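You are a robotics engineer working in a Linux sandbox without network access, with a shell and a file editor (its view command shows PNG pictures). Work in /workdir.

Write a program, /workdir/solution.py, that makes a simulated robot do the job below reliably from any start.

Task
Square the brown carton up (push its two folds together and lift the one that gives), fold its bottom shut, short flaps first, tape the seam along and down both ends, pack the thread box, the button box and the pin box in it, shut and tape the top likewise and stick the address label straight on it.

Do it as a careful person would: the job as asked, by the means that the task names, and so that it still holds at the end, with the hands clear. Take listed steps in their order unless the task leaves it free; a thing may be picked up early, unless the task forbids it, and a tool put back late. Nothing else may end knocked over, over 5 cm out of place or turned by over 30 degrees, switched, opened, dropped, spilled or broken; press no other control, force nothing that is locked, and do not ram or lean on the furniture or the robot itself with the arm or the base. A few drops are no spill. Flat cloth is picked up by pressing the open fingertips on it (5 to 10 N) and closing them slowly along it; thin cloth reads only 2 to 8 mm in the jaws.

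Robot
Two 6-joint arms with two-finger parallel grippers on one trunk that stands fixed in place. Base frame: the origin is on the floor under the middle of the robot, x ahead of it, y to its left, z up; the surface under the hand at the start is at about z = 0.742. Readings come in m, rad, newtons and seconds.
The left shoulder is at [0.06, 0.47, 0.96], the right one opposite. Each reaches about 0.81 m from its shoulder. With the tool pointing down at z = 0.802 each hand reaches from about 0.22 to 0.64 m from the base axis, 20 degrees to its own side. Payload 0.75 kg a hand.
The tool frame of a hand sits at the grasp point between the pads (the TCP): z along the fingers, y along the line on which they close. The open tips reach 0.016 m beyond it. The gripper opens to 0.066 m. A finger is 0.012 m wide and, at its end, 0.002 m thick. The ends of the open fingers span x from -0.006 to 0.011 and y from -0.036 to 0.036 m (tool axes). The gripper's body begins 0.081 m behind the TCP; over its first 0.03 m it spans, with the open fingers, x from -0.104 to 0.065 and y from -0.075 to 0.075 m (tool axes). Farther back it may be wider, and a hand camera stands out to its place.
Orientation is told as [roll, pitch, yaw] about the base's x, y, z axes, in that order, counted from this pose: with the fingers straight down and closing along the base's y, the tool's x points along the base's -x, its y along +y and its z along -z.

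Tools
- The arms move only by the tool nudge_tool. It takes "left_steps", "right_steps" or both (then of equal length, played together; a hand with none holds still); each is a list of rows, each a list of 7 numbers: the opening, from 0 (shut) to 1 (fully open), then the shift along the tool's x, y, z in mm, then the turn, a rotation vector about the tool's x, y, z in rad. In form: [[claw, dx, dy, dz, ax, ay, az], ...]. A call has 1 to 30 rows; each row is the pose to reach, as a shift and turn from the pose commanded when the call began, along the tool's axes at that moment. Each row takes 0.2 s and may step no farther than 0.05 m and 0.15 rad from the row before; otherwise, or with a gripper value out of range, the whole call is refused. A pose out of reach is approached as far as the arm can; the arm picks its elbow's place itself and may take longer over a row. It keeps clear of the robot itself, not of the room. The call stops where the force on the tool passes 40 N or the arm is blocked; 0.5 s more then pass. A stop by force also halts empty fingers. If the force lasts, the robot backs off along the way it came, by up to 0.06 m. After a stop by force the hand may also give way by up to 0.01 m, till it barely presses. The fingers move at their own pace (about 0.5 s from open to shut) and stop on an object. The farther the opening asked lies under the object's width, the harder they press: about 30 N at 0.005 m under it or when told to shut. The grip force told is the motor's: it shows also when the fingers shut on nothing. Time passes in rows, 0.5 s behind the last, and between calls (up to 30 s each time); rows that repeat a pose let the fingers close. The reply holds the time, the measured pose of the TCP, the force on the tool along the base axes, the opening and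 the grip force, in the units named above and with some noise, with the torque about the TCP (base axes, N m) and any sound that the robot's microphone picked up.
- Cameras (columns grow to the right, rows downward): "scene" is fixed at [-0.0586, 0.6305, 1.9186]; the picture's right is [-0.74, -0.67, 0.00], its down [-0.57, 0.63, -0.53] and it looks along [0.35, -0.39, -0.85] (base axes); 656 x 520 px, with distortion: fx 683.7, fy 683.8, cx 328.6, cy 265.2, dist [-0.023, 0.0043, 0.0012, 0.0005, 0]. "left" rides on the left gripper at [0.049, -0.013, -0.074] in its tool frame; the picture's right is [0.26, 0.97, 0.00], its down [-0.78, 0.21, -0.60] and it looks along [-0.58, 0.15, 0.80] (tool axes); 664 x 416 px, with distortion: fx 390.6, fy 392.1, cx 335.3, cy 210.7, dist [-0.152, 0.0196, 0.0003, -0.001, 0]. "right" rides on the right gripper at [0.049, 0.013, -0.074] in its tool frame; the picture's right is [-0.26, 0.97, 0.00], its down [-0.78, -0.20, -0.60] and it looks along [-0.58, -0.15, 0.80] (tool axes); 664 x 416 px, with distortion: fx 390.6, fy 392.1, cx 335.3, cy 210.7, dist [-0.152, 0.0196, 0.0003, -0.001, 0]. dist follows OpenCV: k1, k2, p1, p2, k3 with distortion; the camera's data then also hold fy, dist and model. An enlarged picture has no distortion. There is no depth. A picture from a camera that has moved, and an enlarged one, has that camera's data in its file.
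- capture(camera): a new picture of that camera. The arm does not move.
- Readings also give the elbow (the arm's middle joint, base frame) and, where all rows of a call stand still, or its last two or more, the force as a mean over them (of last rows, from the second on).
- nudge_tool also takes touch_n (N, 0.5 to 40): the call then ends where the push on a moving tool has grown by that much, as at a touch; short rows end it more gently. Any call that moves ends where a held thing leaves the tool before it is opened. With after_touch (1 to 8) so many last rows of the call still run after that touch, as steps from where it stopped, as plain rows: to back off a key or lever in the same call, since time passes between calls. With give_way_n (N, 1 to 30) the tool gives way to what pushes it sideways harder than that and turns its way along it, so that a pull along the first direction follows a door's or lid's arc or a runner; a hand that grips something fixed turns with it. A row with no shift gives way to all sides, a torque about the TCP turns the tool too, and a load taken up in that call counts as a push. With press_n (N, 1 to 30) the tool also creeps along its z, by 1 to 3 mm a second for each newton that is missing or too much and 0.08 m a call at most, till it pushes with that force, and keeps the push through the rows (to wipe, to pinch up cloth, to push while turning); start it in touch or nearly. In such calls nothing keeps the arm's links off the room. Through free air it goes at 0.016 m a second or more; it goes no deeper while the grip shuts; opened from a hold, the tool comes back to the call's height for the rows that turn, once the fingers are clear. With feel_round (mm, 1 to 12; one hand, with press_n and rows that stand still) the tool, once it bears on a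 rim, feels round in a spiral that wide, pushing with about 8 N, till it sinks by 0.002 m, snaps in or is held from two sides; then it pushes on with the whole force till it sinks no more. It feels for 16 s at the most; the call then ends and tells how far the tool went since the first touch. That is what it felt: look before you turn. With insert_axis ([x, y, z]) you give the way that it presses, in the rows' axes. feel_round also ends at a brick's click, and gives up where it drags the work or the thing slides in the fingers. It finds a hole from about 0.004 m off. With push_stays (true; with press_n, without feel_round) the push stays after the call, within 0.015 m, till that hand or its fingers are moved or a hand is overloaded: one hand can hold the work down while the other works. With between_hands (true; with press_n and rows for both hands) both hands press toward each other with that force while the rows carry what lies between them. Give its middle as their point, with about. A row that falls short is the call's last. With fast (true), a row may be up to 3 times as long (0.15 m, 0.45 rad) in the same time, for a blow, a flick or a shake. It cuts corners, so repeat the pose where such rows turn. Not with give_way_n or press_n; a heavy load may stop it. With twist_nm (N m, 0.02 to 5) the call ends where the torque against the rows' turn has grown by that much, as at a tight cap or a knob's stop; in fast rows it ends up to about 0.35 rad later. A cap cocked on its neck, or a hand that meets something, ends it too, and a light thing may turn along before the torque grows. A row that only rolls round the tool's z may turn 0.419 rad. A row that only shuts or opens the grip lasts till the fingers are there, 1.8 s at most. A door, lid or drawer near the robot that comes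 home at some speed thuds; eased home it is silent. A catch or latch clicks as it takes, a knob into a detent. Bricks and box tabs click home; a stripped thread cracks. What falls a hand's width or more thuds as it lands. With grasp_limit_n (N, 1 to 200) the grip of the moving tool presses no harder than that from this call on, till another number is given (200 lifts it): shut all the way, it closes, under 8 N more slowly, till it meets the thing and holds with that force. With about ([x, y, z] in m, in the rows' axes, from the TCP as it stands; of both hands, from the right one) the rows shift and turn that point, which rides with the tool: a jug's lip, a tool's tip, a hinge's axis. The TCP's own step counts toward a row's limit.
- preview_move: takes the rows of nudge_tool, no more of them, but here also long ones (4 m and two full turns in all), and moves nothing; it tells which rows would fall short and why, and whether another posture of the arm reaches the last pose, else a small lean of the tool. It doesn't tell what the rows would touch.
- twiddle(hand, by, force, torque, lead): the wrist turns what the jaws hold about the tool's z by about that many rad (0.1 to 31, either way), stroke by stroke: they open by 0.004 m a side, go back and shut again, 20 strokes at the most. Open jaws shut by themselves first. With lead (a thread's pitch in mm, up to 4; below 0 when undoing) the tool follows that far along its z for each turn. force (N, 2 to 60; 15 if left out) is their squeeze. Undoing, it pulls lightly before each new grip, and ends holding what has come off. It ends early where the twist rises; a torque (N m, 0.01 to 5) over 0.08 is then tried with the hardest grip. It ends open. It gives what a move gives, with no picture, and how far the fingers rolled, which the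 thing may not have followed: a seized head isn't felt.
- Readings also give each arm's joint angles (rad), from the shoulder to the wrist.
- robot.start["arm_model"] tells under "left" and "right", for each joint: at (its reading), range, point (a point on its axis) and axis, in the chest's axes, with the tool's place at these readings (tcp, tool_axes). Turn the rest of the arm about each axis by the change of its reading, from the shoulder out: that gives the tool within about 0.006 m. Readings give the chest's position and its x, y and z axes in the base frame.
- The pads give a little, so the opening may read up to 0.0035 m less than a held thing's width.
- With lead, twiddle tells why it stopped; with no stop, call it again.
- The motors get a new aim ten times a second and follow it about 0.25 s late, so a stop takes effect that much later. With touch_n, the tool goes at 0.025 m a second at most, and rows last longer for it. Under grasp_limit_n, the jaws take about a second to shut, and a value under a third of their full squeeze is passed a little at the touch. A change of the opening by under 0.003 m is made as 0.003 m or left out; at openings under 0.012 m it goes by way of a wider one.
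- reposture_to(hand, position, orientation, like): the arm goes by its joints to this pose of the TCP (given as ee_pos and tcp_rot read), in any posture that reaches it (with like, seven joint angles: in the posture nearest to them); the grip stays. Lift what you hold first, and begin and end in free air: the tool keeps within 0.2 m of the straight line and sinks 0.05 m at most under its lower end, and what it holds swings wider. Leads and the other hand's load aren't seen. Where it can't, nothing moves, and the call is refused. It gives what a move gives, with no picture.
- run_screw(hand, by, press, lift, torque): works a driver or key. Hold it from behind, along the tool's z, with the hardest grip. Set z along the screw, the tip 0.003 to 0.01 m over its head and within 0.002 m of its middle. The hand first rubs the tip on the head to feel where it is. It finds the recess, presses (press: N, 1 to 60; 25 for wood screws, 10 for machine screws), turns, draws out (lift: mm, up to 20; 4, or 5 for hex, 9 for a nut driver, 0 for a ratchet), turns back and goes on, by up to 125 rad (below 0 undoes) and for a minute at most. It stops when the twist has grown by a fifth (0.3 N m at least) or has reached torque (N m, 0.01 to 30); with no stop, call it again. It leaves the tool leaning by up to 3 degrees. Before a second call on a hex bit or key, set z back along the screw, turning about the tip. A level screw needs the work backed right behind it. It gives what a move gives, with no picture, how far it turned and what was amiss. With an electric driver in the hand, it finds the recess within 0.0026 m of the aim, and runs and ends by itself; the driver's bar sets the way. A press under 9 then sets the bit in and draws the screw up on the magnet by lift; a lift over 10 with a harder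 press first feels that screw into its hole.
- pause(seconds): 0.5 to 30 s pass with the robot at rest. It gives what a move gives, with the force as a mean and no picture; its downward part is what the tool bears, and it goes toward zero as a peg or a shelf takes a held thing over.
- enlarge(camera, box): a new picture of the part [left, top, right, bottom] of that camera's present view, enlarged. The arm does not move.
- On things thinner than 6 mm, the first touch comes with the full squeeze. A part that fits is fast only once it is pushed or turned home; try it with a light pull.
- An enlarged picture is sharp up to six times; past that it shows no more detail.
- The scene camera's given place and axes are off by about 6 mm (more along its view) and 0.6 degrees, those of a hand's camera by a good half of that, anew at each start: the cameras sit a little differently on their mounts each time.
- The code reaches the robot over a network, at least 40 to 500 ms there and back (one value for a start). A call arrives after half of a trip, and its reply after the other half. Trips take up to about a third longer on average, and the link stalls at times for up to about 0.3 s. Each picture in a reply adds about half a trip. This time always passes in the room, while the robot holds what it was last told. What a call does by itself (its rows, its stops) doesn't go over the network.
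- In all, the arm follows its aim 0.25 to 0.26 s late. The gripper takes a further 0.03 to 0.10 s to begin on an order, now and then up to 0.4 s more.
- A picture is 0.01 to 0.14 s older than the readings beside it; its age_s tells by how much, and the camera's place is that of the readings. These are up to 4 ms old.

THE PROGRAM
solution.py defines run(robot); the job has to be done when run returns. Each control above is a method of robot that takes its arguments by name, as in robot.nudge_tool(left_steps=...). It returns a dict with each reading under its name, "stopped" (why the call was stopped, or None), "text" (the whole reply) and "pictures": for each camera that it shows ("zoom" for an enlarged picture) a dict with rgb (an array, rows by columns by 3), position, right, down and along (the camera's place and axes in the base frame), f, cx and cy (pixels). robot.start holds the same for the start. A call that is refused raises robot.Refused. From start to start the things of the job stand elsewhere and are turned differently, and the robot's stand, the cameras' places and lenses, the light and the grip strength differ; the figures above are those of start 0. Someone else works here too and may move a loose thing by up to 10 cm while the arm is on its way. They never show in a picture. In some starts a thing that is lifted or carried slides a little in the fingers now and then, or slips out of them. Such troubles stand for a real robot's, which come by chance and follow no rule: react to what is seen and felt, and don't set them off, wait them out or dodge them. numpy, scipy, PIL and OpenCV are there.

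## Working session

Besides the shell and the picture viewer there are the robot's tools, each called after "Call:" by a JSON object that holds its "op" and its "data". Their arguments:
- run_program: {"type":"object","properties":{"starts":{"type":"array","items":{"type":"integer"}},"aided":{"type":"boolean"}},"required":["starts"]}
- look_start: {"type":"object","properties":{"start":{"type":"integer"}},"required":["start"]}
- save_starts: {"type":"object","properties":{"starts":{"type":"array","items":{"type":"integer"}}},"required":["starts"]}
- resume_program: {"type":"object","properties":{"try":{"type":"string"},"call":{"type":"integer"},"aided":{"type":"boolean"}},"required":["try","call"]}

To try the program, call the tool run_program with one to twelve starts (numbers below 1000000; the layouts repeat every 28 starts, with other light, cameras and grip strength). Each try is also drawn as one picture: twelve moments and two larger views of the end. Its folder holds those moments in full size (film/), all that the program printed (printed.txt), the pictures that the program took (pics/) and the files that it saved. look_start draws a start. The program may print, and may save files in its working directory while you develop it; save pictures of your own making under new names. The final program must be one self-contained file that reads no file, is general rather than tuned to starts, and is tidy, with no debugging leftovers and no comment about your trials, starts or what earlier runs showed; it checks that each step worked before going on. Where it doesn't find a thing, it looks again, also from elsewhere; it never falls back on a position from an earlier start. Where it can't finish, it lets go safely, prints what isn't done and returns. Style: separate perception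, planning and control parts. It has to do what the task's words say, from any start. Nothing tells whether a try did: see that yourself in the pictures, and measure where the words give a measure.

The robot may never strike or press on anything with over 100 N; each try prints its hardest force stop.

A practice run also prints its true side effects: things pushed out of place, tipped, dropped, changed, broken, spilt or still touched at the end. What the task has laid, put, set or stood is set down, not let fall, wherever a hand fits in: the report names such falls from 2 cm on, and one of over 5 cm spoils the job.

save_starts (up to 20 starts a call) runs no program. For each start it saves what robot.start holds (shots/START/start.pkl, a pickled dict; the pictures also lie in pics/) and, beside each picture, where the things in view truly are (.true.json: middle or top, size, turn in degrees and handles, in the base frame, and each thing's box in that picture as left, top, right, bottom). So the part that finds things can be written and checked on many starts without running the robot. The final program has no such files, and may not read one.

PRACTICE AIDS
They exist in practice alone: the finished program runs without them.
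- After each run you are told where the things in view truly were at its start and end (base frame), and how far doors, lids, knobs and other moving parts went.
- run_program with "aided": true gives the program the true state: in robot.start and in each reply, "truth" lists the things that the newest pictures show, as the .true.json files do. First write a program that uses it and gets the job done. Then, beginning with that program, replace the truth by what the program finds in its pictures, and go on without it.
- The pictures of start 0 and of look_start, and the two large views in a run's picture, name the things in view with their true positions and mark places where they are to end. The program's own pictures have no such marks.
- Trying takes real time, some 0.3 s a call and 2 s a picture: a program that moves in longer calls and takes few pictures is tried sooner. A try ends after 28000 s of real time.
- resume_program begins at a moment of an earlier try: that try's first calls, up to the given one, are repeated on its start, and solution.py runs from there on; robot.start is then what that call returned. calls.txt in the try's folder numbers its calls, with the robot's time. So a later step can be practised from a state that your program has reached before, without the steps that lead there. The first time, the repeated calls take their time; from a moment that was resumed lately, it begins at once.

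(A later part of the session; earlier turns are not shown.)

```bash
cd /workdir; cat src/56_paths2.py src/60_control.py
```

```text
# ---- turning the standing carton ----

def turning_paths(carton, target):
    """Ways in which the left hand can turn the open carton by its near flap and draw it along."""
    for lean, roll in itertools.product((0, 12, 24, 36), (-90, 90)):
        path = []
        for share in np.linspace(0, 1, 9):
            stage = glide(carton, target, min(1.3 * share, 1))
            top = carton.top + share ** 2 * (target.top - carton.top)
            hinge = top - (LENGTH + CARD) / 2 * stage.u - SHORT_FLAP_DROP * Z
            R = aimed(heading(stage.u), share ** 2 * lean, roll)
            path.append(Goal(hinge + 0.029 * blend(Z, -stage.u, share ** 2 * lean), R, 0.7, ZERO))
        yield [path[0].by(0.075 * Z)] + path


# ---- folding flaps: the flap's angle, the fingertip's radius, tilt, opening and force ----

SHORT_FOLD = ((-12, 0.088, 22, 0.7, 0), (-16, 0.055, 22, 0.7, 0), (0, 0.053, 22, 0.7, 0),
              (20, 0.053, 22, 0.7, 3), (45, 0.052, 22, 0.7, 4), (70, 0.05, 22, 0.5, 4),
              (90, 0.046, 22, 0.2, 4), (115, 0.042, 20, 0, 5), (135, 0.04, 15, 0, 5),
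              (160, 0.036, 12, 0, 6))
SHORT_RETURN = ((135, 0.04, 15, 0, 3), (110, 0.04, 20, 0, 0), (80, 0.04, 22, 0, 0),
                (45, 0.06, 22, 0, 0), (20, 0.11, 22, 0, 0))
LONG_FOLD = ((-10, 0.095, 30, 0.7, 0), (-16, 0.052, 30, 0.7, 0), (0, 0.05, 30, 0.7, 0),
             (25, 0.05, 30, 0.7, 4), (45, 0.05, 35, 0.5, 5), (70, 0.048, 38, 0.3, 5),
             (92, 0.045, 38, 0.1, 6))
LONG_RETURN = ((70, 0.048, 38, 0.1, 2), (40, 0.05, 35, 0.1, 0), (10, 0.08, 35, 0.1, 0))


def on_flap(side, hinge, inward, lean, angle, radius, tilt, grip, force):
    """The fingers astride a flap, with the pad of the outer one on it."""
    R = turn(inward, lean) @ aimed(heading(inward), tilt, -90 if side == LEFT else 90)
    pad = vec(0.003, -JAW / 2 * grip * np.sign(R[:, 1] @ inward), TIP)
    normal = blend(inward, -Z, angle)
    point = hinge + radius * blend(Z, inward, angle) - 0.002 * normal
    R = within_reach(side, point, R, pad)
    return Goal(point - R @ pad, R, grip, force * normal)


def folding_paths(carton, short, stages, obstacles):
    """Paths on which both hands fold a pair of flaps together, and their strain."""
    paths = {}
    for side, sign in zip(SIDES, (1, -1)):
        if short:
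            inward = sign * carton.u
            hinge = (carton.top - (LENGTH + CARD) / 2 * inward - SHORT_FLAP_DROP * Z
                     + 0.02 * blend(carton.u, carton.v, carton.corner_angle))
            leans = (0, -11, 11) if side == LEFT else (-11, 0, -22)
        else:
            inward = -sign * carton.v
            hinge = carton.top - (WIDTH + CARD) / 2 * inward
            leans = (-22, -11, -33, 0) if side == LEFT else (0, 11, -11)
        paths[side] = easiest(side, ([on_flap(side, hinge, inward, lean, *stage) for stage in stages]
                                     for lean in leans), obstacles)[0]
    return paths, strain(paths, obstacles)


# ---- taping: the roller's place along and above the seam, the handle's rise, the force ----

GUN_GRASP, GUN_GRASP_TILT, GUN_HANG = vec(-0.089, -0.025, -0.007), 24, 48
GUN_BALLS = np.c_[[ROLLER, vec(0.095, -0.033, 0), vec(0.054, -0.038, 0), ZERO, vec(-0.076, -0.023, 0),
                   vec(-0.166, -0.025, 0)], (0.03, 0.03, 0.035, 0.062, 0.03, 0.022)]
HANGING_GUN = KINDS[GUN].model.at(ZERO).carried((GUN_GRASP, aimed(0, GUN_HANG, 180)), HOME)
TAPE_NEAR = ((0.155, 0.03, 72, 0, 0), (0.135, -0.04, 78, 0, 0), (0.124, -0.04, 78, 0, 0))
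TAPE_UP = ((0.116, -0.04, 78, 0, 0), (0.109, -0.04, 78, -7, 0), (0.109, -0.002, 78, -7, 0))
TAPE_OVER = ((0.111, 0.008, 78, -4, 0), (0.111, 0.023, 77, -1, 0))
TAPE_IN = ((0.088, 0.021, 77, -1, 0),)
TAPE_ON = ((0.085, 0.014, 77, -1, -12), (0.035, 0.014, 77, -1, -12))
TAPE_ALONG = ((-0.03, 0.014, 65, -1, -12), (-0.09, 0.014, 45, -1, -10), (-0.092, 0.015, 30, 0, -4))
TAPE_OFF = ((-0.106, 0.013, 29, 0, -6), (-0.116, 0.008, 28, 0, -3), (-0.118, -0.009, 28, 0, 0))
TAPE_PRESS = ((-0.113, -0.011, 28, 5, -1),)
TAPE_TAIL = 0.04
TAPE_AWAY = ((-0.13, -0.02, 50, 0, 0), (-0.13, 0.04, 58, 0, 0), (-0.1, 0.065, 62, 0, 0))


def cargo_of(held, balls):
    return np.c_[held.p + balls[:, :3] @ held.R.T, balls[:, 3]]


def gun_grasps(gun):
    for tilt in (GUN_GRASP_TILT, GUN_GRASP_TILT + 5):
        goal = Goal(gun.point(GUN_GRASP), gun.R @ aimed(0, tilt, 180), 0.6, ZERO)
        yield [goal.by(0.07 * Z), goal]


def taping_path(carton, held, stages):
    """Goals for the hand that holds the gun, which lies as held in its frame."""
    path = []
    for along, above, rise, inward, down in stages:
        ahead = -blend(-carton.u, Z, rise)
        R = np.column_stack([ahead, np.cross(ahead, carton.v), -carton.v]) @ held.R.T
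        roller = carton.top + along * carton.u + above * Z
        path.append(Goal(roller - R @ held.point(ROLLER), R, 0.0, inward * carton.u + down * Z))
    return path


def seam_holds(carton):
    """Paths on which the left hand's open fingers come down on both long flaps."""
    for tilt in (45, 52, 38):
        goal = tips_at(carton.top - 0.04 * carton.u + 0.003 * Z, aimed(heading(carton.u), tilt), 1.0, ZERO)
        yield [goal.by(0.06 * Z), goal]


def side_holds(carton):
    """Paths on which the left hand's shut tips come down on the carton beside the tape."""
    point = carton.top + 0.055 * carton.v + 0.003 * Z
    for swing in (0, 15, 30):
        R = within_reach(LEFT, point + 0.05 * Z, aimed(heading(-carton.v) + swing, 40, -90))
        goal = tips_at(point, R, 0.0, ZERO)
        yield [goal.by(0.05 * Z), goal]


# ---- turning the carton over between two edges ----

DIAGONAL = np.degrees(np.arctan2(WIDTH, LENGTH))
EDGE_GRIPS = {LEFT: (58, 45, -15), RIGHT: (45, 45, 0)}


def at_edge(side, middle, axis_heading, angle, squeeze=0.0, out=0.0):
    """Open jaws round an upright edge of the carton, turned by angle about its diagonal."""
    axis = bearing(axis_heading)
    inward = axis if side == LEFT else -axis
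    first, last, swing = EDGE_GRIPS[side]
    level = np.cos(np.radians(angle))
    tilt = 90 - (90 - (first if level > 0 else last)) * level
    R = turn(Z, swing) @ turn(axis, angle) @ aimed(heading(inward), tilt, 180)
    return tips_at(middle - (0.0935 + out) * inward, R, 1.0, squeeze * inward)


def turning_over(carton, target):
    """The middle between the hands, the heading of the diagonal and the angle, step by step."""
    start, end = carton.centre - 0.011 * Z, target.centre + 0.011 * Z
    first, last = heading(carton.u) - DIAGONAL, heading(target.u) + DIAGONAL
    stages = [(start + height * Z, first, 0) for height in (0, 0.03, 0.06)]
    for share in np.linspace(0, 1, 19)[1:]:
        middle = start + share * (end - start)
        middle[2] = np.interp(share, (0, 0.15, 0.5, 0.75, 1), (
            start[2] + 0.06, MAT_Z + 0.185, MAT_Z + 0.185, MAT_Z + 0.165, end[2] + 0.07))
        stages.append((middle, first + share * (last - first), 180 * share))
    return stages + [(end + height * Z, last, 180) for height in (0.035, 0)]


def edge_paths(stages, squeeze=0.0, out=0.0):
    return {side: [at_edge(side, *stage, squeeze, out) for stage in stages] for side in SIDES}


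# ---- packing: the end that a box goes to, the hand's tilt at the table and in the carton, and
# the least height of the hand there ----

PACKING = {"thread box": (1, -6, 16, 0.818), "button box": (-1, -18, 16, 0.818),
           "pin box": (0, -12, 20, 0.807)}
FLOOR_Z = MAT_Z + 2 * CARD


def in_carton(carton, height, pitch, toward):
    """The left hand in the open carton, swung so that its tips are toward one end (-1 to 1)."""
    R = turn(Z, heading(carton.v)) @ turn(X, -25 * toward) @ aimed(0, pitch)
    p = carton.centre + 0.034 * carton.v + 0.05 * toward * carton.u
    return Goal(vec(p[0], p[1], height), R, 0.9, ZERO)


def packing_path(carton, held, name):
    """The left hand's way down into the carton until the box nears the floor, and out again."""
    toward, _, pitch, lowest = PACKING[name]
    down = in_carton(carton, 0, pitch, toward)
    height = max(lowest, FLOOR_Z - held.carried(HOME, down[:2]).corners(0)[:, 2].min())
    way_in = ((1.01, pitch + 15, 0), (0.93, pitch, 0), (0.87, pitch - 5, 0),
              (max(0.845, height + 0.015), pitch - 3, 0.3 * toward),
              (height + 0.008, pitch, toward), (height, pitch, toward))
    way_out = ((height + 0.025, pitch, 0.8 * toward), (0.88, pitch, 0.3 * toward),
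               (0.95, pitch + 10, 0), (1.0, pitch + 15, 0))
    return [[in_carton(carton, *stage)._replace(grip=None) for stage in way]
            for way in (way_in, way_out)]


# ---- the label: the fingertips' place along and above it, and the fingers' slope ----

LABEL_ASIDE, LABEL_PINCH = 0.032, vec(0.015 - LABEL_LENGTH / 2, 0, 0)
LABEL_LAYING = ((-0.02, 0.09, 35), (-0.018, 0.052, 35), (-0.026, 0.03, 30), (-0.031, 0.012, 25),
                (-0.033, 0.006, 22))
LABEL_LEAVING = ((-0.033, 0.01, 22), (-0.072, 0.01, 22), (-0.085, 0.05, 30))
LABEL_BALLS = np.array([(0.015, 0, 0, 0.04)])


def pinched_label(roll):
    """The label in the frame of a hand that has pinched its end."""
    return Thing(LABEL_SHAPE, -LABEL_PINCH, LEVEL).carried(tips_at(ZERO, aimed(0, 90, roll))[:2], HOME)


def label_grasps(feeder):
    """Paths on which the fingers close on the label's free end and peel it off the feeder."""
    ahead, point = feeder.R[:, 0], feeder.point(LABEL_PINCH)
    for tilt in (45, 40, 34, 28):
        goal = tips_at(point, aimed(heading(ahead), tilt, -90), 1.0, ZERO)
        yield [goal.by(0.05 * Z), goal, goal.by(0.002 * Z, grip=0.3)] + [
            goal.by(up * Z + on * ahead, grip=0.0)
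            for up, on in ((0.006, 0), (0.02, 0), (0.05, 0.012), (0.08, 0.03), (0.13, 0.04))]


def label_path(carton, held, stages, grip=0.0):
    """Goals for the hand that holds the label, which lies as held in its frame."""
    path = []
    for along, above, rise in stages:
        R = carton.R @ turn(Y, rise) @ held.R.T
        point = carton.top + carton.R @ vec(along, LABEL_ASIDE, above + 0.002)
        path.append(Goal(point - R @ held.point(LABEL_PINCH), R, grip, ZERO))
    return path


def wiping_paths(carton):
    """Paths on which the left hand's shut tips come down on the middle of the label."""
    point = carton.top + carton.R @ vec(-0.005, LABEL_ASIDE + 0.002, 0.002)
    for swing in (0, -12, 12):
        R = within_reach(LEFT, point + 0.05 * Z + 0.04 * carton.u,
                         aimed(heading(-carton.v) + swing, 40, -90))
        goal = tips_at(point, R, 0.0, ZERO)
        yield [goal.by(0.05 * Z), goal]


# ---- the places to work at ----

def standing_cost(carton, fixed, mat):
    """How near a standing carton is to other things and to the edges of the mat and table."""
    points, radii = footprint(carton)
    beyond = np.maximum(np.abs(points - mat.p).max(0)[:2] - MAT_HALF, 0)
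    return (np.maximum(1 - fixed.gap(points, radii) / 0.025, 0) ** 2 + 2 * beyond.sum()
            + (beyond[0] / 0.045) ** 3)


def gun_stretch(carton, held):
    """0 if the arm stays well bent all along the seam, 1 if it gets too straight to feel force."""
    path = taping_path(carton, held, TAPE_NEAR + TAPE_OVER + TAPE_OFF + TAPE_PRESS)
    span = max(norm(goal.p - HAND_LENGTH * goal.R[:, 2] - SHOULDER[RIGHT]) for goal in path)
    return max((span - 0.55) / 0.038, 0) ** 2


def closing_costs(carton, fixed):
    """The strains of shutting and taping the carton, one by one."""
    yield gun_stretch(carton, HANGING_GUN)
    stages = TAPE_NEAR[:2] + TAPE_OVER[1:] + TAPE_ALONG + TAPE_PRESS + TAPE_AWAY[:2]
    yield strain({RIGHT: taping_path(carton, HANGING_GUN, stages)}, fixed,
                 cargo_of(HANGING_GUN, GUN_BALLS))
    yield easiest(LEFT, seam_holds(carton), fixed)[1]
    yield easiest(LEFT, side_holds(carton), fixed)[1]
    yield folding_paths(carton, True, SHORT_FOLD[::3], fixed)[1]
    yield folding_paths(carton, False, LONG_FOLD[::3], fixed)[1]


def cheapest(trials, first_cost, further_costs):
    """The trial with the least sum of costs, and that sum; hopeless ones are dropped early."""
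    best, least = None, np.inf
    for total, trial in sorted(((first_cost(trial), trial) for trial in trials), key=lambda e: e[0]):
        costs = further_costs(trial)
        while total < least:
            cost = next(costs, None)
            if cost is None:
                best, least = trial, total
            else:
                total += cost
    return best, least


def plan_standing_place(fixed, mat, wish, yaws, lower_shut, further_costs):
    """The easiest place for the standing carton near a wished-for x, y and yaw."""
    trials = [standing_carton((x, y), yaw, lower_shut=lower_shut) for x in np.arange(0.38, 0.53, 0.015)
              for y in wish[1] + np.arange(-0.045, 0.12, 0.015) for yaw in yaws]
    return cheapest(trials, lambda trial: standing_cost(trial, fixed, mat) + 0.01 * abs(
        heading(trial.u) - wish[2]) + norm(trial.centre[:2] - wish[:2]), further_costs)


def bottom_costs(carton, fixed):
    yield strain(edge_paths(turning_over(carton, carton)[:3:2], out=0.02), fixed)
    yield from closing_costs(carton, fixed)


def top_costs(carton, fixed):
    yield strain({RIGHT: label_path(carton, pinched_label(-90), LABEL_LAYING[::4] + LABEL_LEAVING)}, fixed)
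    yield from closing_costs(carton, fixed)


def packing_costs(carton, fixed):
    yield strain({LEFT: [in_carton(carton, *stage) for stage in (
        (1.01, 31, 0), (0.93, 16, 0), (0.818, 16, 1), (0.818, 16, -1))]}, fixed)


def plan_closing_place(fixed, fixed_without_gun, mat, top):
    costs = top_costs if top else bottom_costs
    return plan_standing_place(fixed, mat, CLOSING_PLACE, range(-42, -12, 3), top,
                               lambda trial: costs(trial, fixed_without_gun))[0]


def plan_packing_place(fixed, mat, carton):
    """Where to set the carton down when it is turned over."""
    def costs(trial):
        yield from packing_costs(trial, fixed)
        yield strain(edge_paths(turning_over(carton, trial)[::2]), fixed)

    return plan_standing_place(fixed, mat, PACKING_PLACE, range(-120, -89, 5), True, costs)[0]
# ======================================================================================
# Control
# ======================================================================================

class Stopped(Trouble):
    """The robot ended a move early."""


class Hand:
    """What is known of one arm. Poses are true ones, save sent and read, which are the robot's."""

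    def __init__(self, side):
        self.side = side
        self.offsets = np.zeros(6)
        self.read_q = self.read = self.opening = self.force = None
        self.aim = Goal(grip=1.0, push=ZERO)
        self.sent, self.in_step = None, False
        self.rubbing, self.bias = np.zeros(6), np.zeros(6)
        self.let_go()

    def let_go(self):
        self.load, self.load_centre = 0.0, ZERO
        self.held = self.cargo = self.tool_point = self.upright = None

    def hold(self, thing, balls):
        """Notes where the held thing is now; the balls cover it in its own frame."""
        self.held = thing.carried(self.pose, HOME)
        self.cargo = cargo_of(self.held, balls)

    def take_reading(self, reply):
        signs = vec(-1, 1, 1, -1, 1, -1) if self.side == LEFT else 1
        self.read_q = np.delete(reply[self.side + "_joint angles"], 2) * signs
        R = Rotation.from_euler("xyz", reply[self.side + "_tcp_rot"]).as_matrix() @ DOWN
        self.read = (np.array(reply[self.side + "_ee_pos"], float), R)
        self.opening = reply[self.side + "_grip_width"]
        self.force = np.array(reply[self.side + "_contact_force"], float)

    @property
    def q(self):
        return self.read_q + self.offsets

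    @property
    def pose(self):
        return corrected(self.side, self.read_q, self.offsets, self.read)

    @property
    def aimed_q(self):
        q = nearest_form(posture(self.side, self.aim.p, self.aim.R), self.q)
        return self.q if np.isnan(q).any() else q

    @property
    def tips(self):
        p, R = self.pose
        return p + TIP * R[:, 2]

    def point(self, pose=None):
        p, R = pose or self.pose
        return p if self.tool_point is None else p + R @ self.tool_point

    def distance(self, goal):
        p, R = self.pose
        return norm(goal.p - p) + 0.1 * norm(rotvec(goal.R.T @ R))

    def nearest(self, commands):
        return int(np.argmin([self.distance(command.goal) for command in commands]))

    def commands(self, path):
        """The poses to send so that the hand follows the path in spite of sag and friction."""
        p, R, pushes = (np.array([getattr(goal, key) for goal in path])
                        for key in ("p", "R", "push"))
        start = self.aimed_q
        q = joint_path(self.side, p, R, start)
        if joint_room(q).min() < 0:
            raise Trouble(f"the {self.side} hand cannot reach {p[joint_room(q).argmin()].round(3)}")
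        chain = Chain(self.side, q)
        point = self.point((chain.p, chain.R))
        travel = np.diff(q, axis=0, prepend=start[None])
        if self.tool_point is None:
            gain = np.diff(pushes, axis=0, prepend=self.aim.push[None])
            travel += chain.torques(point, gain) / JOINT_STIFFNESS
        rubbing = [self.rubbing]
        for step in travel:
            rubbing.append(np.clip(rubbing[-1] + step / 0.003, -1, 1))
        torques = chain.torques(point, pushes) - chain.weight_torques(self.load, self.load_centre)
        sag = torques / JOINT_STIFFNESS
        lag = (JOINT_FRICTION + JOINT_DRAG * np.abs(sag)) * rubbing[1:]
        sent = Chain(self.side, q - self.offsets + self.bias + sag + lag)
        return [Command(*entry) for entry in zip(sent.p, sent.R, path, rubbing[1:])]


class Command(NamedTuple):
    p: np.ndarray
    R: np.ndarray
    goal: Goal
    rubbing: np.ndarray


def steps_between(a, b, step, spin):
    return int(np.ceil(max(norm(b.p - a.p) / step, norm(rotvec(a.R.T @ b.R)) / spin) - 1e-6))


class Arms:
    """Moves the two hands along paths."""

    def __init__(self, robot):
        self.robot = robot
        self.hands = {side: Hand(side) for side in SIDES}
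        self.sounds = []
        self._note(robot.start)
        for hand in self.hands.values():
            hand.sent = hand.read
            hand.aim = Goal(*hand.pose, 1.0, ZERO)

    def __getitem__(self, side):
        return self.hands[side]

    def _note(self, reply):
        if "left_ee_pos" in reply:
            for hand in self.hands.values():
                hand.take_reading(reply)
        self.sounds += str(reply.get("heard") or "").replace(",", " ").split()

    def call(self, tool, **arguments):
        try:
            reply = getattr(self.robot, tool)(**arguments)
        except self.robot.Refused as refusal:
            raise Trouble(f"{tool} was refused: {refusal}") from None
        self._note(reply)
        return reply

    def wait(self, seconds):
        self.call("pause", seconds=seconds)

    def calibrate(self, side, offsets):
        hand = self[side]
        p, R = corrected(side, hand.aimed_q - hand.offsets, offsets - hand.offsets, hand.aim[:2])
        hand.aim, hand.offsets = hand.aim._replace(p=p, R=R), offsets

    def get_in_step(self, side):
        """In free air: sends a whole pose, so that what the robot was told is known again."""
        hand = self[side]
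        if hand.in_step:
            return
        p, R = hand.read[0] + 0.015 * Z, hand.read[1]
        try:
            self.call("reposture_to", hand=side, position=p.tolist(),
                      orientation=Rotation.from_matrix(R @ DOWN).as_euler("xyz").tolist())
        except Trouble:
            return
        hand.sent, hand.in_step, hand.bias = (p, R), True, np.zeros(6)
        hand.aim = Goal(*hand.pose, hand.aim.grip, ZERO)

    def move(self, paths, step=0.03, spin=0.12, hold=0, restarts=0, **options):
        """Plays a goal or a list of goals for each hand named in paths, all in time.

        After a stop it goes on from where the hands are, so many times as restarts allows.
        """
        paths = self._fill(paths, step, spin, hold)
        rows = self._limit({side: self[side].commands(path) for side, path in paths.items()})
        count = len(next(iter(rows.values())))
        turning = max(sum(norm(rotvec(a.R.T @ b.R)) for a, b in zip(row, row[1:]))
                      for row in rows.values())
        size = int(np.ceil(count / np.ceil(count / (30 if turning < 2.5 else 18))))
        for first in range(0, count, size):
            part = {side: row[first:first + size] for side, row in rows.items()}
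            try:
                self._send(part, options)
            except Stopped:
                if not restarts:
                    raise
                done = first + max(self[side].nearest(row) for side, row in part.items())
                self.move({side: [command.goal for command in row[done:]] for side, row in rows.items()},
                          step, spin, 0, restarts - 1, **options)
                return

    def _fill(self, paths, step, spin, hold):
        filled = {side: [self[side].aim] for side in paths}
        for goals in zip(*([path] if isinstance(path, Goal) else path for path in paths.values())):
            ends = [(path[-1], Goal(*(old if new is None else new
                                      for old, new in zip(path[-1], goal))))
                    for path, goal in zip(filled.values(), goals)]
            count = max(max(steps_between(a, b, step, spin), int(np.ceil(
                norm(b.push - a.push) / 4 - 1e-6)), 1) for a, b in ends)
            for path, (a, b) in zip(filled.values(), ends):
                path += [between(a, b, share)._replace(push=a.push + share * (b.push - a.push))
                         for share in np.arange(1, count + 1) / count]
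        return {side: path[1:] + path[-1:] * hold for side, path in filled.items()}

    def _limit(self, rows):
        """Splits the steps that the robot would refuse as too long."""
        limited = {side: [Goal(*self[side].sent)] for side in rows}
        for commands in zip(*rows.values()):
            ends = [(row[-1], command) for row, command in zip(limited.values(), commands)]
            count = max(1, *(steps_between(a, b, 0.049, 0.148) for a, b in ends))
            for row, (a, b) in zip(limited.values(), ends):
                row += [between(a, b, share) for share in np.arange(1, count + 1) / count]
        return {side: row[1:] for side, row in limited.items()}

    def _send(self, rows, options):
        steps = {}
        for side, row in rows.items():
            p, R = self[side].sent
            steps[side + "_steps"] = [
                np.r_[c.goal.grip, 1000 * R.T @ (c.p - p), rotvec(R.T @ c.R)].tolist() for c in row]
        reply = self.call("nudge_tool", **steps, **options)
        short = "out of reach" in reply["text"]
        for side, row in rows.items():
            hand, last = self[side], row[-1]
            if reply["stopped"] or short:
                last, hand.in_step = row[hand.nearest(row)], False
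            hand.sent, hand.aim, hand.rubbing = last[:2], last.goal, last.rubbing
        if "commanded pose is now the measured" in reply["text"]:
            for hand in self.hands.values():
                hand.sent, hand.aim = hand.read, Goal(*hand.pose, hand.aim.grip, ZERO)
        for hand in (self[side] for side in rows):
            if hand.distance(hand.aim) > 0.07:
                short, hand.in_step = True, False
        if reply["stopped"] or short:
            raise Stopped(reply["stopped"] or "a hand could not follow its path")

    def shift(self, side, by, **options):
        self.move({side: Goal(self[side].aim.p + by)}, **options)

    def grip(self, side, opening, hold=3, **options):
        self.move({side: Goal(grip=opening)}, hold=hold, **options)

    def settle(self, *sides, tolerance=0.001):
        """In free air: works off what the hands still lack of their aims."""
        for _ in range(3):
            paths = {}
            for hand in (self[side] for side in sides):
                if norm(hand.point() - hand.point(hand.aim[:2])) > tolerance:
                    error = hand.aimed_q - hand.q
                    error[np.abs(error) < 0.001] = 0
                    rubbing = np.where(error != 0, np.sign(error), hand.rubbing)
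                    hand.bias = np.clip(
                        hand.bias + error * np.where(rubbing * hand.rubbing > 0, 1, 0.5), -0.06, 0.06)
                    hand.rubbing, paths[hand.side] = rubbing, hand.aim
            if not paths:
                return
            self.move(paths)

    def level(self, side, height):
        """Works a hand to a height in small steps."""
        for _ in range(6):
            lack = height - self[side].pose[0][2]
            if abs(lack) > 0.0005:
                self.shift(side, np.clip(0.7 * lack, -0.002, 0.002) * Z)

    def feel(self, side, direction, distance=0.03, step=0.003):
        """Steps in a direction until the hand stays behind; returns where, or None."""
        hand, least = self[side], np.inf
        for _ in range(int(distance / step) + 1):
            self.shift(side, step * direction)
            lag = (hand.aim.p - hand.pose[0]) @ direction
            if lag - least > 0.9 * step:
                return hand.pose[0]
            least = min(lag, least + 0.0005)
        return None
```

```bash
cd /workdir; cat src/70_workplace.py src/80_survey.py src/82_square.py
```

```text
class Workplace:
    """The arms, the cameras and what is known of the things on the table."""

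    def __init__(self, robot):
        self.arms = Arms(robot)
        self.scene = {k: v for k, v in robot.start["pictures"]["scene"].items()}
        self.scene_eye = camera_pose(self.scene)[0]
        self.calibration = None
        self.things = {}
        self.gun_grasp = self.gun_home = None
        self.tumbled = set()
        self.fixtures = {"table": TABLE, "stand": STAND, "clutter": CLUTTER,
                         "poster": backdrop(0.56)}

    def blocks(self, skip=()):
        return ([block for name, block in self.fixtures.items() if name not in skip]
                + [block for name, thing in self.things.items() if name not in skip
                   for block in thing.blocks()])

    def others(self, name):
        return [thing for other, thing in self.things.items() if other != name]

    def fixed(self, without=None, boxes=False):
        """What the hands must keep clear of wherever they work, the table aside."""
        return Obstacles(self.blocks(("table", "mat", CARTON, without, *(() if boxes else BOX_SIZES))))

    def take_up(self, side, name, balls):
        """Notes that a hand holds a thing, which the balls cover in its own frame."""
        hand = self.arms[side]
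        hand.hold(self.things.pop(name), balls)

    def put_down(self, side, name):
        hand = self.arms[side]
        self.things[name] = hand.held.carried(HOME, hand.pose)
        hand.let_go()

    def obstacles(self, side, skip=()):
        other = self.arms[OTHER[side]]
        return Obstacles(self.blocks(skip),
                         Chain(other.side, other.q).balls(other.aim.grip, other.cargo))

    def travel(self, side, goal, skip=(), room=0.025):
        self.arms.get_in_step(side)
        route = plan_route(self.arms[side], goal, self.obstacles(side, skip), room)
        self.arms.move({side: route}, step=0.04, spin=0.14)

    def withdraw(self, side):
        """Eases an empty hand off whatever it touches or pinches, and backs it away."""
        hand = self.arms[side]
        p, R = hand.pose
        grip = 0.0 if hand.opening < 0.0015 else min(1.0, hand.opening / JAW + 0.3)
        for goal in (Goal(p, R, grip, ZERO), Goal(p - 0.03 * R[:, 2] + 0.015 * Z),
                     Goal(p - 0.05 * R[:, 2] + 0.04 * Z)):
            try:
                self.arms.move({side: goal}, step=0.01, hold=1)
            except Trouble:
                pass

    def take_places(self, goals):
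        """Takes hands to their goals, after moving an arm aside that is in the way of one."""
        for side, goal in goals.items():
            mine = Chain(side, posture(side, goal.p, goal.R)).balls(1.0, self.arms[side].cargo)
            if gap_between(mine, self.obstacles(side).balls) < 0.03:
                self.rest(OTHER[side], around(goal.p, 0.1))
        for side, goal in goals.items():
            self.travel(side, goal)

    def rest(self, side, targets):
        self.travel(side, plan_rest(self.arms[side], targets, self.obstacles(side), self.scene_eye))

    def shoot(self, camera, box=None):
        if box is None:
            picture = self.arms.call("capture", camera=camera)["pictures"][camera]
        else:
            picture = self.arms.call("enlarge", camera=camera, box=box)["pictures"]["zoom"]
        centres, radii = zip(*(Chain(side, self.arms[side].q).silhouette(
            self.arms[side].opening / JAW) for side in SIDES))
        q = None if camera == "scene" else self.arms[camera].read_q
        return Shot(camera, picture, q, (np.vstack(centres), np.concatenate(radii)))

    def shoot_closely(self, point, radius):
        """An enlarged picture of the scene camera round a point, or the whole if that is off it."""
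        position, axes = camera_pose(self.scene)
        x, y, depth = (point - position) @ axes
        centre = self.scene["f"] * vec(x, y) / depth + (self.scene["cx"], self.scene["cy"])
        half = max(self.scene["f"] * radius / depth, 45) * vec(1.2, 1)
        size = self.scene["rgb"].shape[1::-1]
        low, high = np.clip(centre - half, 0, size), np.clip(centre + half, 0, size)
        if (high - low).min() < 40:
            return self.shoot("scene")
        return self.shoot("scene", [int(v) for v in (*low, *high)])

    def view(self, camera):
        return self.calibration.view(self.shoot(camera))

    def close_view(self, point, radius):
        return self.calibration.view(self.shoot_closely(point, radius))

    def look(self, side, point, radius, direction, distance=0.27):
        """Takes the hand's camera to a place from which it sees round a point; gives its view."""
        self.travel(side, plan_look(self.arms[side], around(point, radius), direction, distance,
                                    self.obstacles(side), self.scene_eye))
        return self.view(side)
# ======================================================================================
# The job
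# ======================================================================================

MIDDLE = vec(0.43, 0.03, MAT_Z)
WHOLE_TABLE = (0.2, 0.75, -0.6, 0.65)
LOOKS = (vec(0.3, 0, -1), vec(0.2, 0.7, -1), vec(0.9, 0, -1), vec(0.2, -0.6, -1))


def calibrate(place):
    """Finds the mat, and from pictures of it the errors of both arms and all cameras."""
    for side in SIDES:
        place.rest(side, around(MIDDLE, 0.2))
    shots = [place.shoot("scene")]
    view = View(shots[0].picture, shots[0].balls)
    mat = sightings(Thing(MAT_SHAPE, MIDDLE, LEVEL), [view], WHOLE_TABLE, (-8, 0, 8))[0]
    mat = refine(mat, [view], (0.02, 0.02, 0, 0, 0, 5))
    poster = find_poster(mat, view)
    place.fixtures["poster"] = poster_block(poster) if poster else backdrop(mat.p[0] + 0.17)
    shots.append(place.shoot_closely(mat.p, 0.24))
    for attempt in range(3):
        for side in SIDES:
            for goal in plan_calibration(place.arms[side], mat, place.obstacles(side), 8, attempt):
                place.travel(side, goal)
                shots.append(place.shoot(side))
            place.rest(side, around(mat.p, 0.2))
        calibration = Calibration(mat)
        cameras = [shot.camera for shot in calibration.fit(shots)]
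        if min(map(cameras.count, SIDES)) >= 6 and "scene" in cameras:
            break
        mat = calibration.mat
    else:
        raise Trouble("the pictures of the mat do not agree with one another")
    place.calibration = calibration
    for side in SIDES:
        place.arms.calibrate(side, calibration.offsets(side))
    place.things["mat"] = calibration.mat


def scan(place):
    """Views of the whole table from the scene camera and both hands."""
    middle = place.things["mat"].p
    for side in SIDES:
        place.rest(side, around(middle, 0.2))
    views = [place.view("scene")] + [place.close_view(middle + y * Y, 0.25) for y in (-0.35, 0, 0.35)]
    for side, y in zip(SIDES, (0.35, -0.33)):
        views += [place.look(side, middle + vec(x, y, 0.02), 0.15, LOOKS[0], 0.33) for x in (-0.06, 0.14)]
    return views


def recognise(place, name, views):
    """A thing's likeliest place in the views, and whether they leave no doubt of it."""
    kind, others, fits = KINDS[name], place.others(name), []
    if name in place.things:
        fits.append(best_fit([place.things[name]], views, others))
    if not fits or fits[0][1] < kind.least:
        thing, fit = find(kind, views, WHOLE_TABLE, others)
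        fits.append((right_way_round(thing, views) if name == CARTON else thing, fit))
        if name in place.tumbled:
            fits.append(find(on_its_side(name), views, WHOLE_TABLE, others))
    thing, fit = max(fits, key=lambda entry: entry[1] - 0.05 * (entry is not fits[0]))
    print("recognise", name, thing.p.round(3), round(heading(thing.R[:, 0])), [round(float(f[1]), 2) for f in fits])
    return thing, fit >= kind.least


def locate(place, name, views):
    """Finds a thing on the table in the views; failing that, looks again from elsewhere."""
    radius = KINDS[name].radius
    thing, sure = recognise(place, name, views)
    for attempt in range(2 * len(LOOKS)):
        if sure:
            break
        if attempt % len(LOOKS) == 2:
            views = scan(place)
        else:
            side = LEFT if thing.p[1] > 0 else RIGHT
            views = [place.look(side, thing.p, radius, LOOKS[attempt % len(LOOKS)], 0.2 + radius / 2),
                     place.close_view(thing.p, radius + 0.1)] + views[:1] * (attempt > 0)
        thing, sure = recognise(place, name, views)
    if not sure:
        raise Trouble(f"the {name} is not to be found")
    place.things[name] = thing
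    return thing


def has_moved(place, name, views, tolerance=0.004):
    """Looks whether a thing still lies where it was taken to lie."""
    before = place.things[name]
    after = locate(place, name, views)
    return (norm(after.p - before.p) > tolerance
            or abs(wrap(heading(after.R[:, 0]) - heading(before.R[:, 0]), KINDS[name].period)) > 5)


def survey(place):
    views, doubtful = scan(place), []
    for name in KINDS:
        thing, sure = recognise(place, name, views)
        if sure:
            place.things[name] = thing
        else:
            doubtful.append(name)
    for name in doubtful:
        locate(place, name, views)
    del place.fixtures["clutter"]
def take_box(place, name, along, tilts):
    """Grips a box with the left hand and lifts it off the table."""
    arms = place.arms
    for _ in range(5):
        size = box_extent(name, place.things[name])
        path, _ = easiest(LEFT, box_grasps(place.things[name], size, along, tilts),
                          Obstacles(place.blocks(("table", "mat", name))))
        above, goal = path
        place.travel(LEFT, above)
        if has_moved(place, name, [place.view(LEFT), place.close_view(goal.p, 0.12)], 0.0015):
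            continue
        arms.move({LEFT: goal.by(0.03 * Z)})
        arms.settle(LEFT)
        arms.move({LEFT: goal}, step=0.01)
        arms.grip(LEFT, 0.0, hold=6, grasp_limit_n=12)
        place.take_up(LEFT, name, box_balls(name))
        try:
            arms.move({LEFT: goal.by(0.018 * Z, grip=0.0)}, step=0.008)
        except Stopped:
            pass
        if abs(arms[LEFT].opening - size[1]) < 0.005:
            return
        place.put_down(LEFT, name)
        arms.move({LEFT: [goal, above]}, step=0.015)
    raise Trouble(f"the {name} could not be picked up")


def set_aside(place, name, keep_clear):
    arms, box = place.arms, place.things[name]
    take_box(place, name, 0.0, (0, 10, 20))
    goal = plan_parking(box, arms[LEFT], keep_clear,
                        Obstacles(place.blocks(("table", "mat"))), place.things["mat"])
    place.travel(LEFT, goal.by(0.018 * Z), room=0.004)
    arms.move({LEFT: goal.by(0.001 * Z)}, step=0.008)
    arms.grip(LEFT, 1.0)
    place.put_down(LEFT, name)
    arms.shift(LEFT, 0.07 * Z)
    locate(place, name, [place.view(LEFT), place.close_view(goal.p, 0.12)])


def carton_views(place, radius=0.25):
    carton = place.things[CARTON]
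    return [place.close_view(carton.edge_points(slice(None)).mean(0), radius)] + [place.view(side) for side in SIDES]


def slide_flat(place, target):
    """Presses on the flat carton with both hands and slides it toward the target."""
    arms, carton = place.arms, place.things[CARTON]
    paths = plan_slide(carton, target, place.fixed(boxes=True), 6)
    for side in SIDES:
        place.rest(side, around(carton.p, 0.2))
    for side, path in paths.items():
        place.travel(side, path[0].by(0.05 * Z, push=ZERO))
    if has_moved(place, CARTON, carton_views(place), 0.01):
        return
    arms.move({side: [path[0].by(0.012 * Z, push=ZERO), path[0]] for side, path in paths.items()}, step=0.012)
    arms.move(paths, step=0.012, hold=2)
    arms.move({side: [path[-1].by(push=ZERO), path[-1].by(0.08 * Z, push=ZERO)] for side, path in paths.items()})
    for side in SIDES:
        place.rest(side, around(carton.p, 0.2))
    locate(place, CARTON, carton_views(place))


def lay_out(place):
    """Makes room, and slides the flat carton to where both hands can get at its folds."""
    mat = place.things["mat"]
    for _ in range(12):
        carton = place.things[CARTON]
        target = plan_flat_place(carton, place.fixed(), mat)
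        costs = [flat_place_cost(place_, place.fixed(), mat) for place_ in (carton, target)]
        print("lay out", carton.p.round(3), heading(carton.u), target.p.round(3), heading(target.u), costs)
        if costs[0] < costs[1] + 0.25:
            target = carton
        needed = room_needed(carton, target)
        in_the_way = [name for name in BOX_SIZES
                      if Obstacles(place.things[name].blocks()).gap(*needed) < 0.008]
        if in_the_way:
            set_aside(place, max(in_the_way, key=lambda name: place.things[name].p[1]), needed)
        elif target is carton:
            return
        else:
            slide_flat(place, target)
    raise Trouble("the flat carton could not be slid to a place with room to square it up")


def track(place, views, loose=(), guesses=()):
    """Follows the opened carton in the views; tells whether they leave no doubt of it."""
    carton, fit = track_carton([place.things[CARTON], *guesses], views, place.others(CARTON), loose)
    print("track", carton.centre.round(3), round(heading(carton.u)), carton.joints[:5].round(), round(float(fit), 2))
    if fit > 0.35:
        place.things[CARTON] = carton
    return fit > 0.35


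def inspect(place, loose=(), guesses=()):
    """Looks at the opened carton with the scene camera and each free hand; gives the views."""
    for ahead, aside in ((0.35, 0.5), (0.8, 0.15), (0.0, 0.9)):
        centre = place.things[CARTON].centre
        views = [place.look(side, centre, 0.15, vec(ahead, sign * aside, -1), 0.34)
                 for side, sign in zip(SIDES, (-1, 1)) if place.arms[side].held is None]
        views.insert(0, place.close_view(centre, 0.26))
        if track(place, views, loose, guesses):
            return views
    raise Trouble("the carton does not look as it should")


def carton_has_moved(place, tolerance=0.004):
    """A last look, with the hands in their places, at whether the carton is where it was."""
    before = place.things[CARTON]
    if not track(place, carton_views(place, 0.26)):
        inspect(place)
        return True
    after = place.things[CARTON]
    return norm(after.centre - before.centre) + 0.1 * norm(after.u - before.u) > tolerance


def feel_for_folds(place, rises):
    """Sets the shut tips against the folds of the flat carton, so high above the mat."""
    arms, carton = place.arms, place.things[CARTON]
    spots = {side: beside_fold(side, carton, place.things["mat"]) for side in SIDES}
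    arms.move({side: goal.by(0.011 * Z) for side, (goal, _) in spots.items()})
    arms.settle(*SIDES)
    folds, heights = at_folds(carton, 2, 0, 0, 24, -0.002), {}
    for side, (goal, ground) in spots.items():
        touch = arms.feel(side, -Z)
        if touch is None or abs(touch[2] - goal.p[2]) > 0.006:
            raise Trouble("a hand did not come down on the table beside its fold")
        heights[side] = touch[2] + MAT_Z - ground + rises[side]
        arms.move({side: Goal(vec(*goal.p[:2], heights[side] + 0.002))})
    arms.move({side: Goal(vec(*folds[side].p[:2], heights[side])) for side in SIDES}, step=0.003)
    for side in SIDES:
        arms.level(side, heights[side])


def prise_open(place, rises):
    """Pushes the folds of the flat carton together and lifts the one that gives."""
    arms, carton = place.arms, place.things[CARTON]
    feel_for_folds(place, rises)
    left, right, u = arms[LEFT].aim, arms[RIGHT].aim, carton.u
    stages = [{LEFT: left.by(push=squeeze * u), RIGHT: right.by(lift * Z, push=-squeeze * u)}
              for squeeze, lift in PRISING]
    arms.move(both(stages[:1]), hold=1)
    span = norm(arms[RIGHT].tips - arms[LEFT].tips)
    arms.move(both(stages[1:]), step=0.002)
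    arms.move(both([at_folds(carton, *stage) for stage in OPENING[:2]]), step=0.006, hold=1)
    closer = span - norm(arms[RIGHT].tips - arms[LEFT].tips)
    print("prise", round(span, 4), round(closer, 4))
    if not 0.005 < closer < 0.03 or abs(span - LENGTH - WIDTH) > 0.012:
        arms.move(both([stages[0], {LEFT: left, RIGHT: right}]), step=0.006)
        raise Trouble("the fold did not give")


def square_up(place, rises):
    """Opens the carton past square, so that it springs back to square."""
    arms, carton = place.arms, place.things[CARTON]
    flat = carton.corner_angle < 12
    stages = [stage for stage in OPENING[2 * flat:] + OVERFOLDING if stage[0] > carton.corner_angle]
    tilt = 24 if flat else stages[0][3]
    ready = at_folds(carton, carton.corner_angle, 0, 0, tilt, 0.007 if flat else 0.02)
    place.take_places({side: goal.by(0.05 * Z) for side, goal in ready.items()})
    if has_moved(place, CARTON, carton_views(place)) if flat else carton_has_moved(place):
        return
    if flat:
        prise_open(place, rises)
    else:
        arms.move(both([ready, at_folds(carton, carton.corner_angle, 0, 3, tilt)]), step=0.008)
    arms.move(both([at_folds(carton, *stage) for stage in stages]), step=0.008)
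    arms.wait(10)
    arms.move(both([at_folds(carton, *stage) for stage in LAYING_BACK]), step=0.008)
    away = at_folds(carton, 85, 0, 0, 44, 0.035)
    arms.move({side: [goal.by(0.01 * Z), goal.by(0.06 * Z)] for side, goal in away.items()}, step=0.015)
    place.things[CARTON] = carton.with_joints(0, 88)
    inspect(place, loose=(0,))


def closing_place(place, top):
    return plan_closing_place(place.fixed(boxes=True), place.fixed(without=GUN),
                              place.things["mat"], top)


def stand_up(place):
    """Takes the lying carton by its upper wall and stands it on its top flaps."""
    arms, carton = place.arms, place.things[CARTON]
    target = closing_place(place, False)
    before, grasp, *path = easiest(LEFT, standing_up_paths(carton, target), place.fixed())[0]
    place.rest(RIGHT, around(target.top, 0.15))
    place.travel(LEFT, before)
    if carton_has_moved(place, 0.008):
        return
    arms.settle(LEFT)
    arms.move({LEFT: grasp}, step=0.02)
    arms.grip(LEFT, 0.0, grasp_limit_n=200)
    arms.move({LEFT: path[:-1]}, step=0.02)
    arms.settle(LEFT)
    arms.move({LEFT: path[-1]}, step=0.008)
    arms.grip(LEFT, 0.4)
    arms.move({LEFT: [Goal(path[-1].p + up * Z, turn(target.v, -lean) @ path[-1].R)
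                      for up, lean in ((0.04, 14), (0.11, 28))]})
    standing = target.with_joints(0, carton.corner_angle)
    place.things[CARTON] = standing.at(standing.p + target.centre - standing.centre)
    inspect(place, loose=(0,))
```

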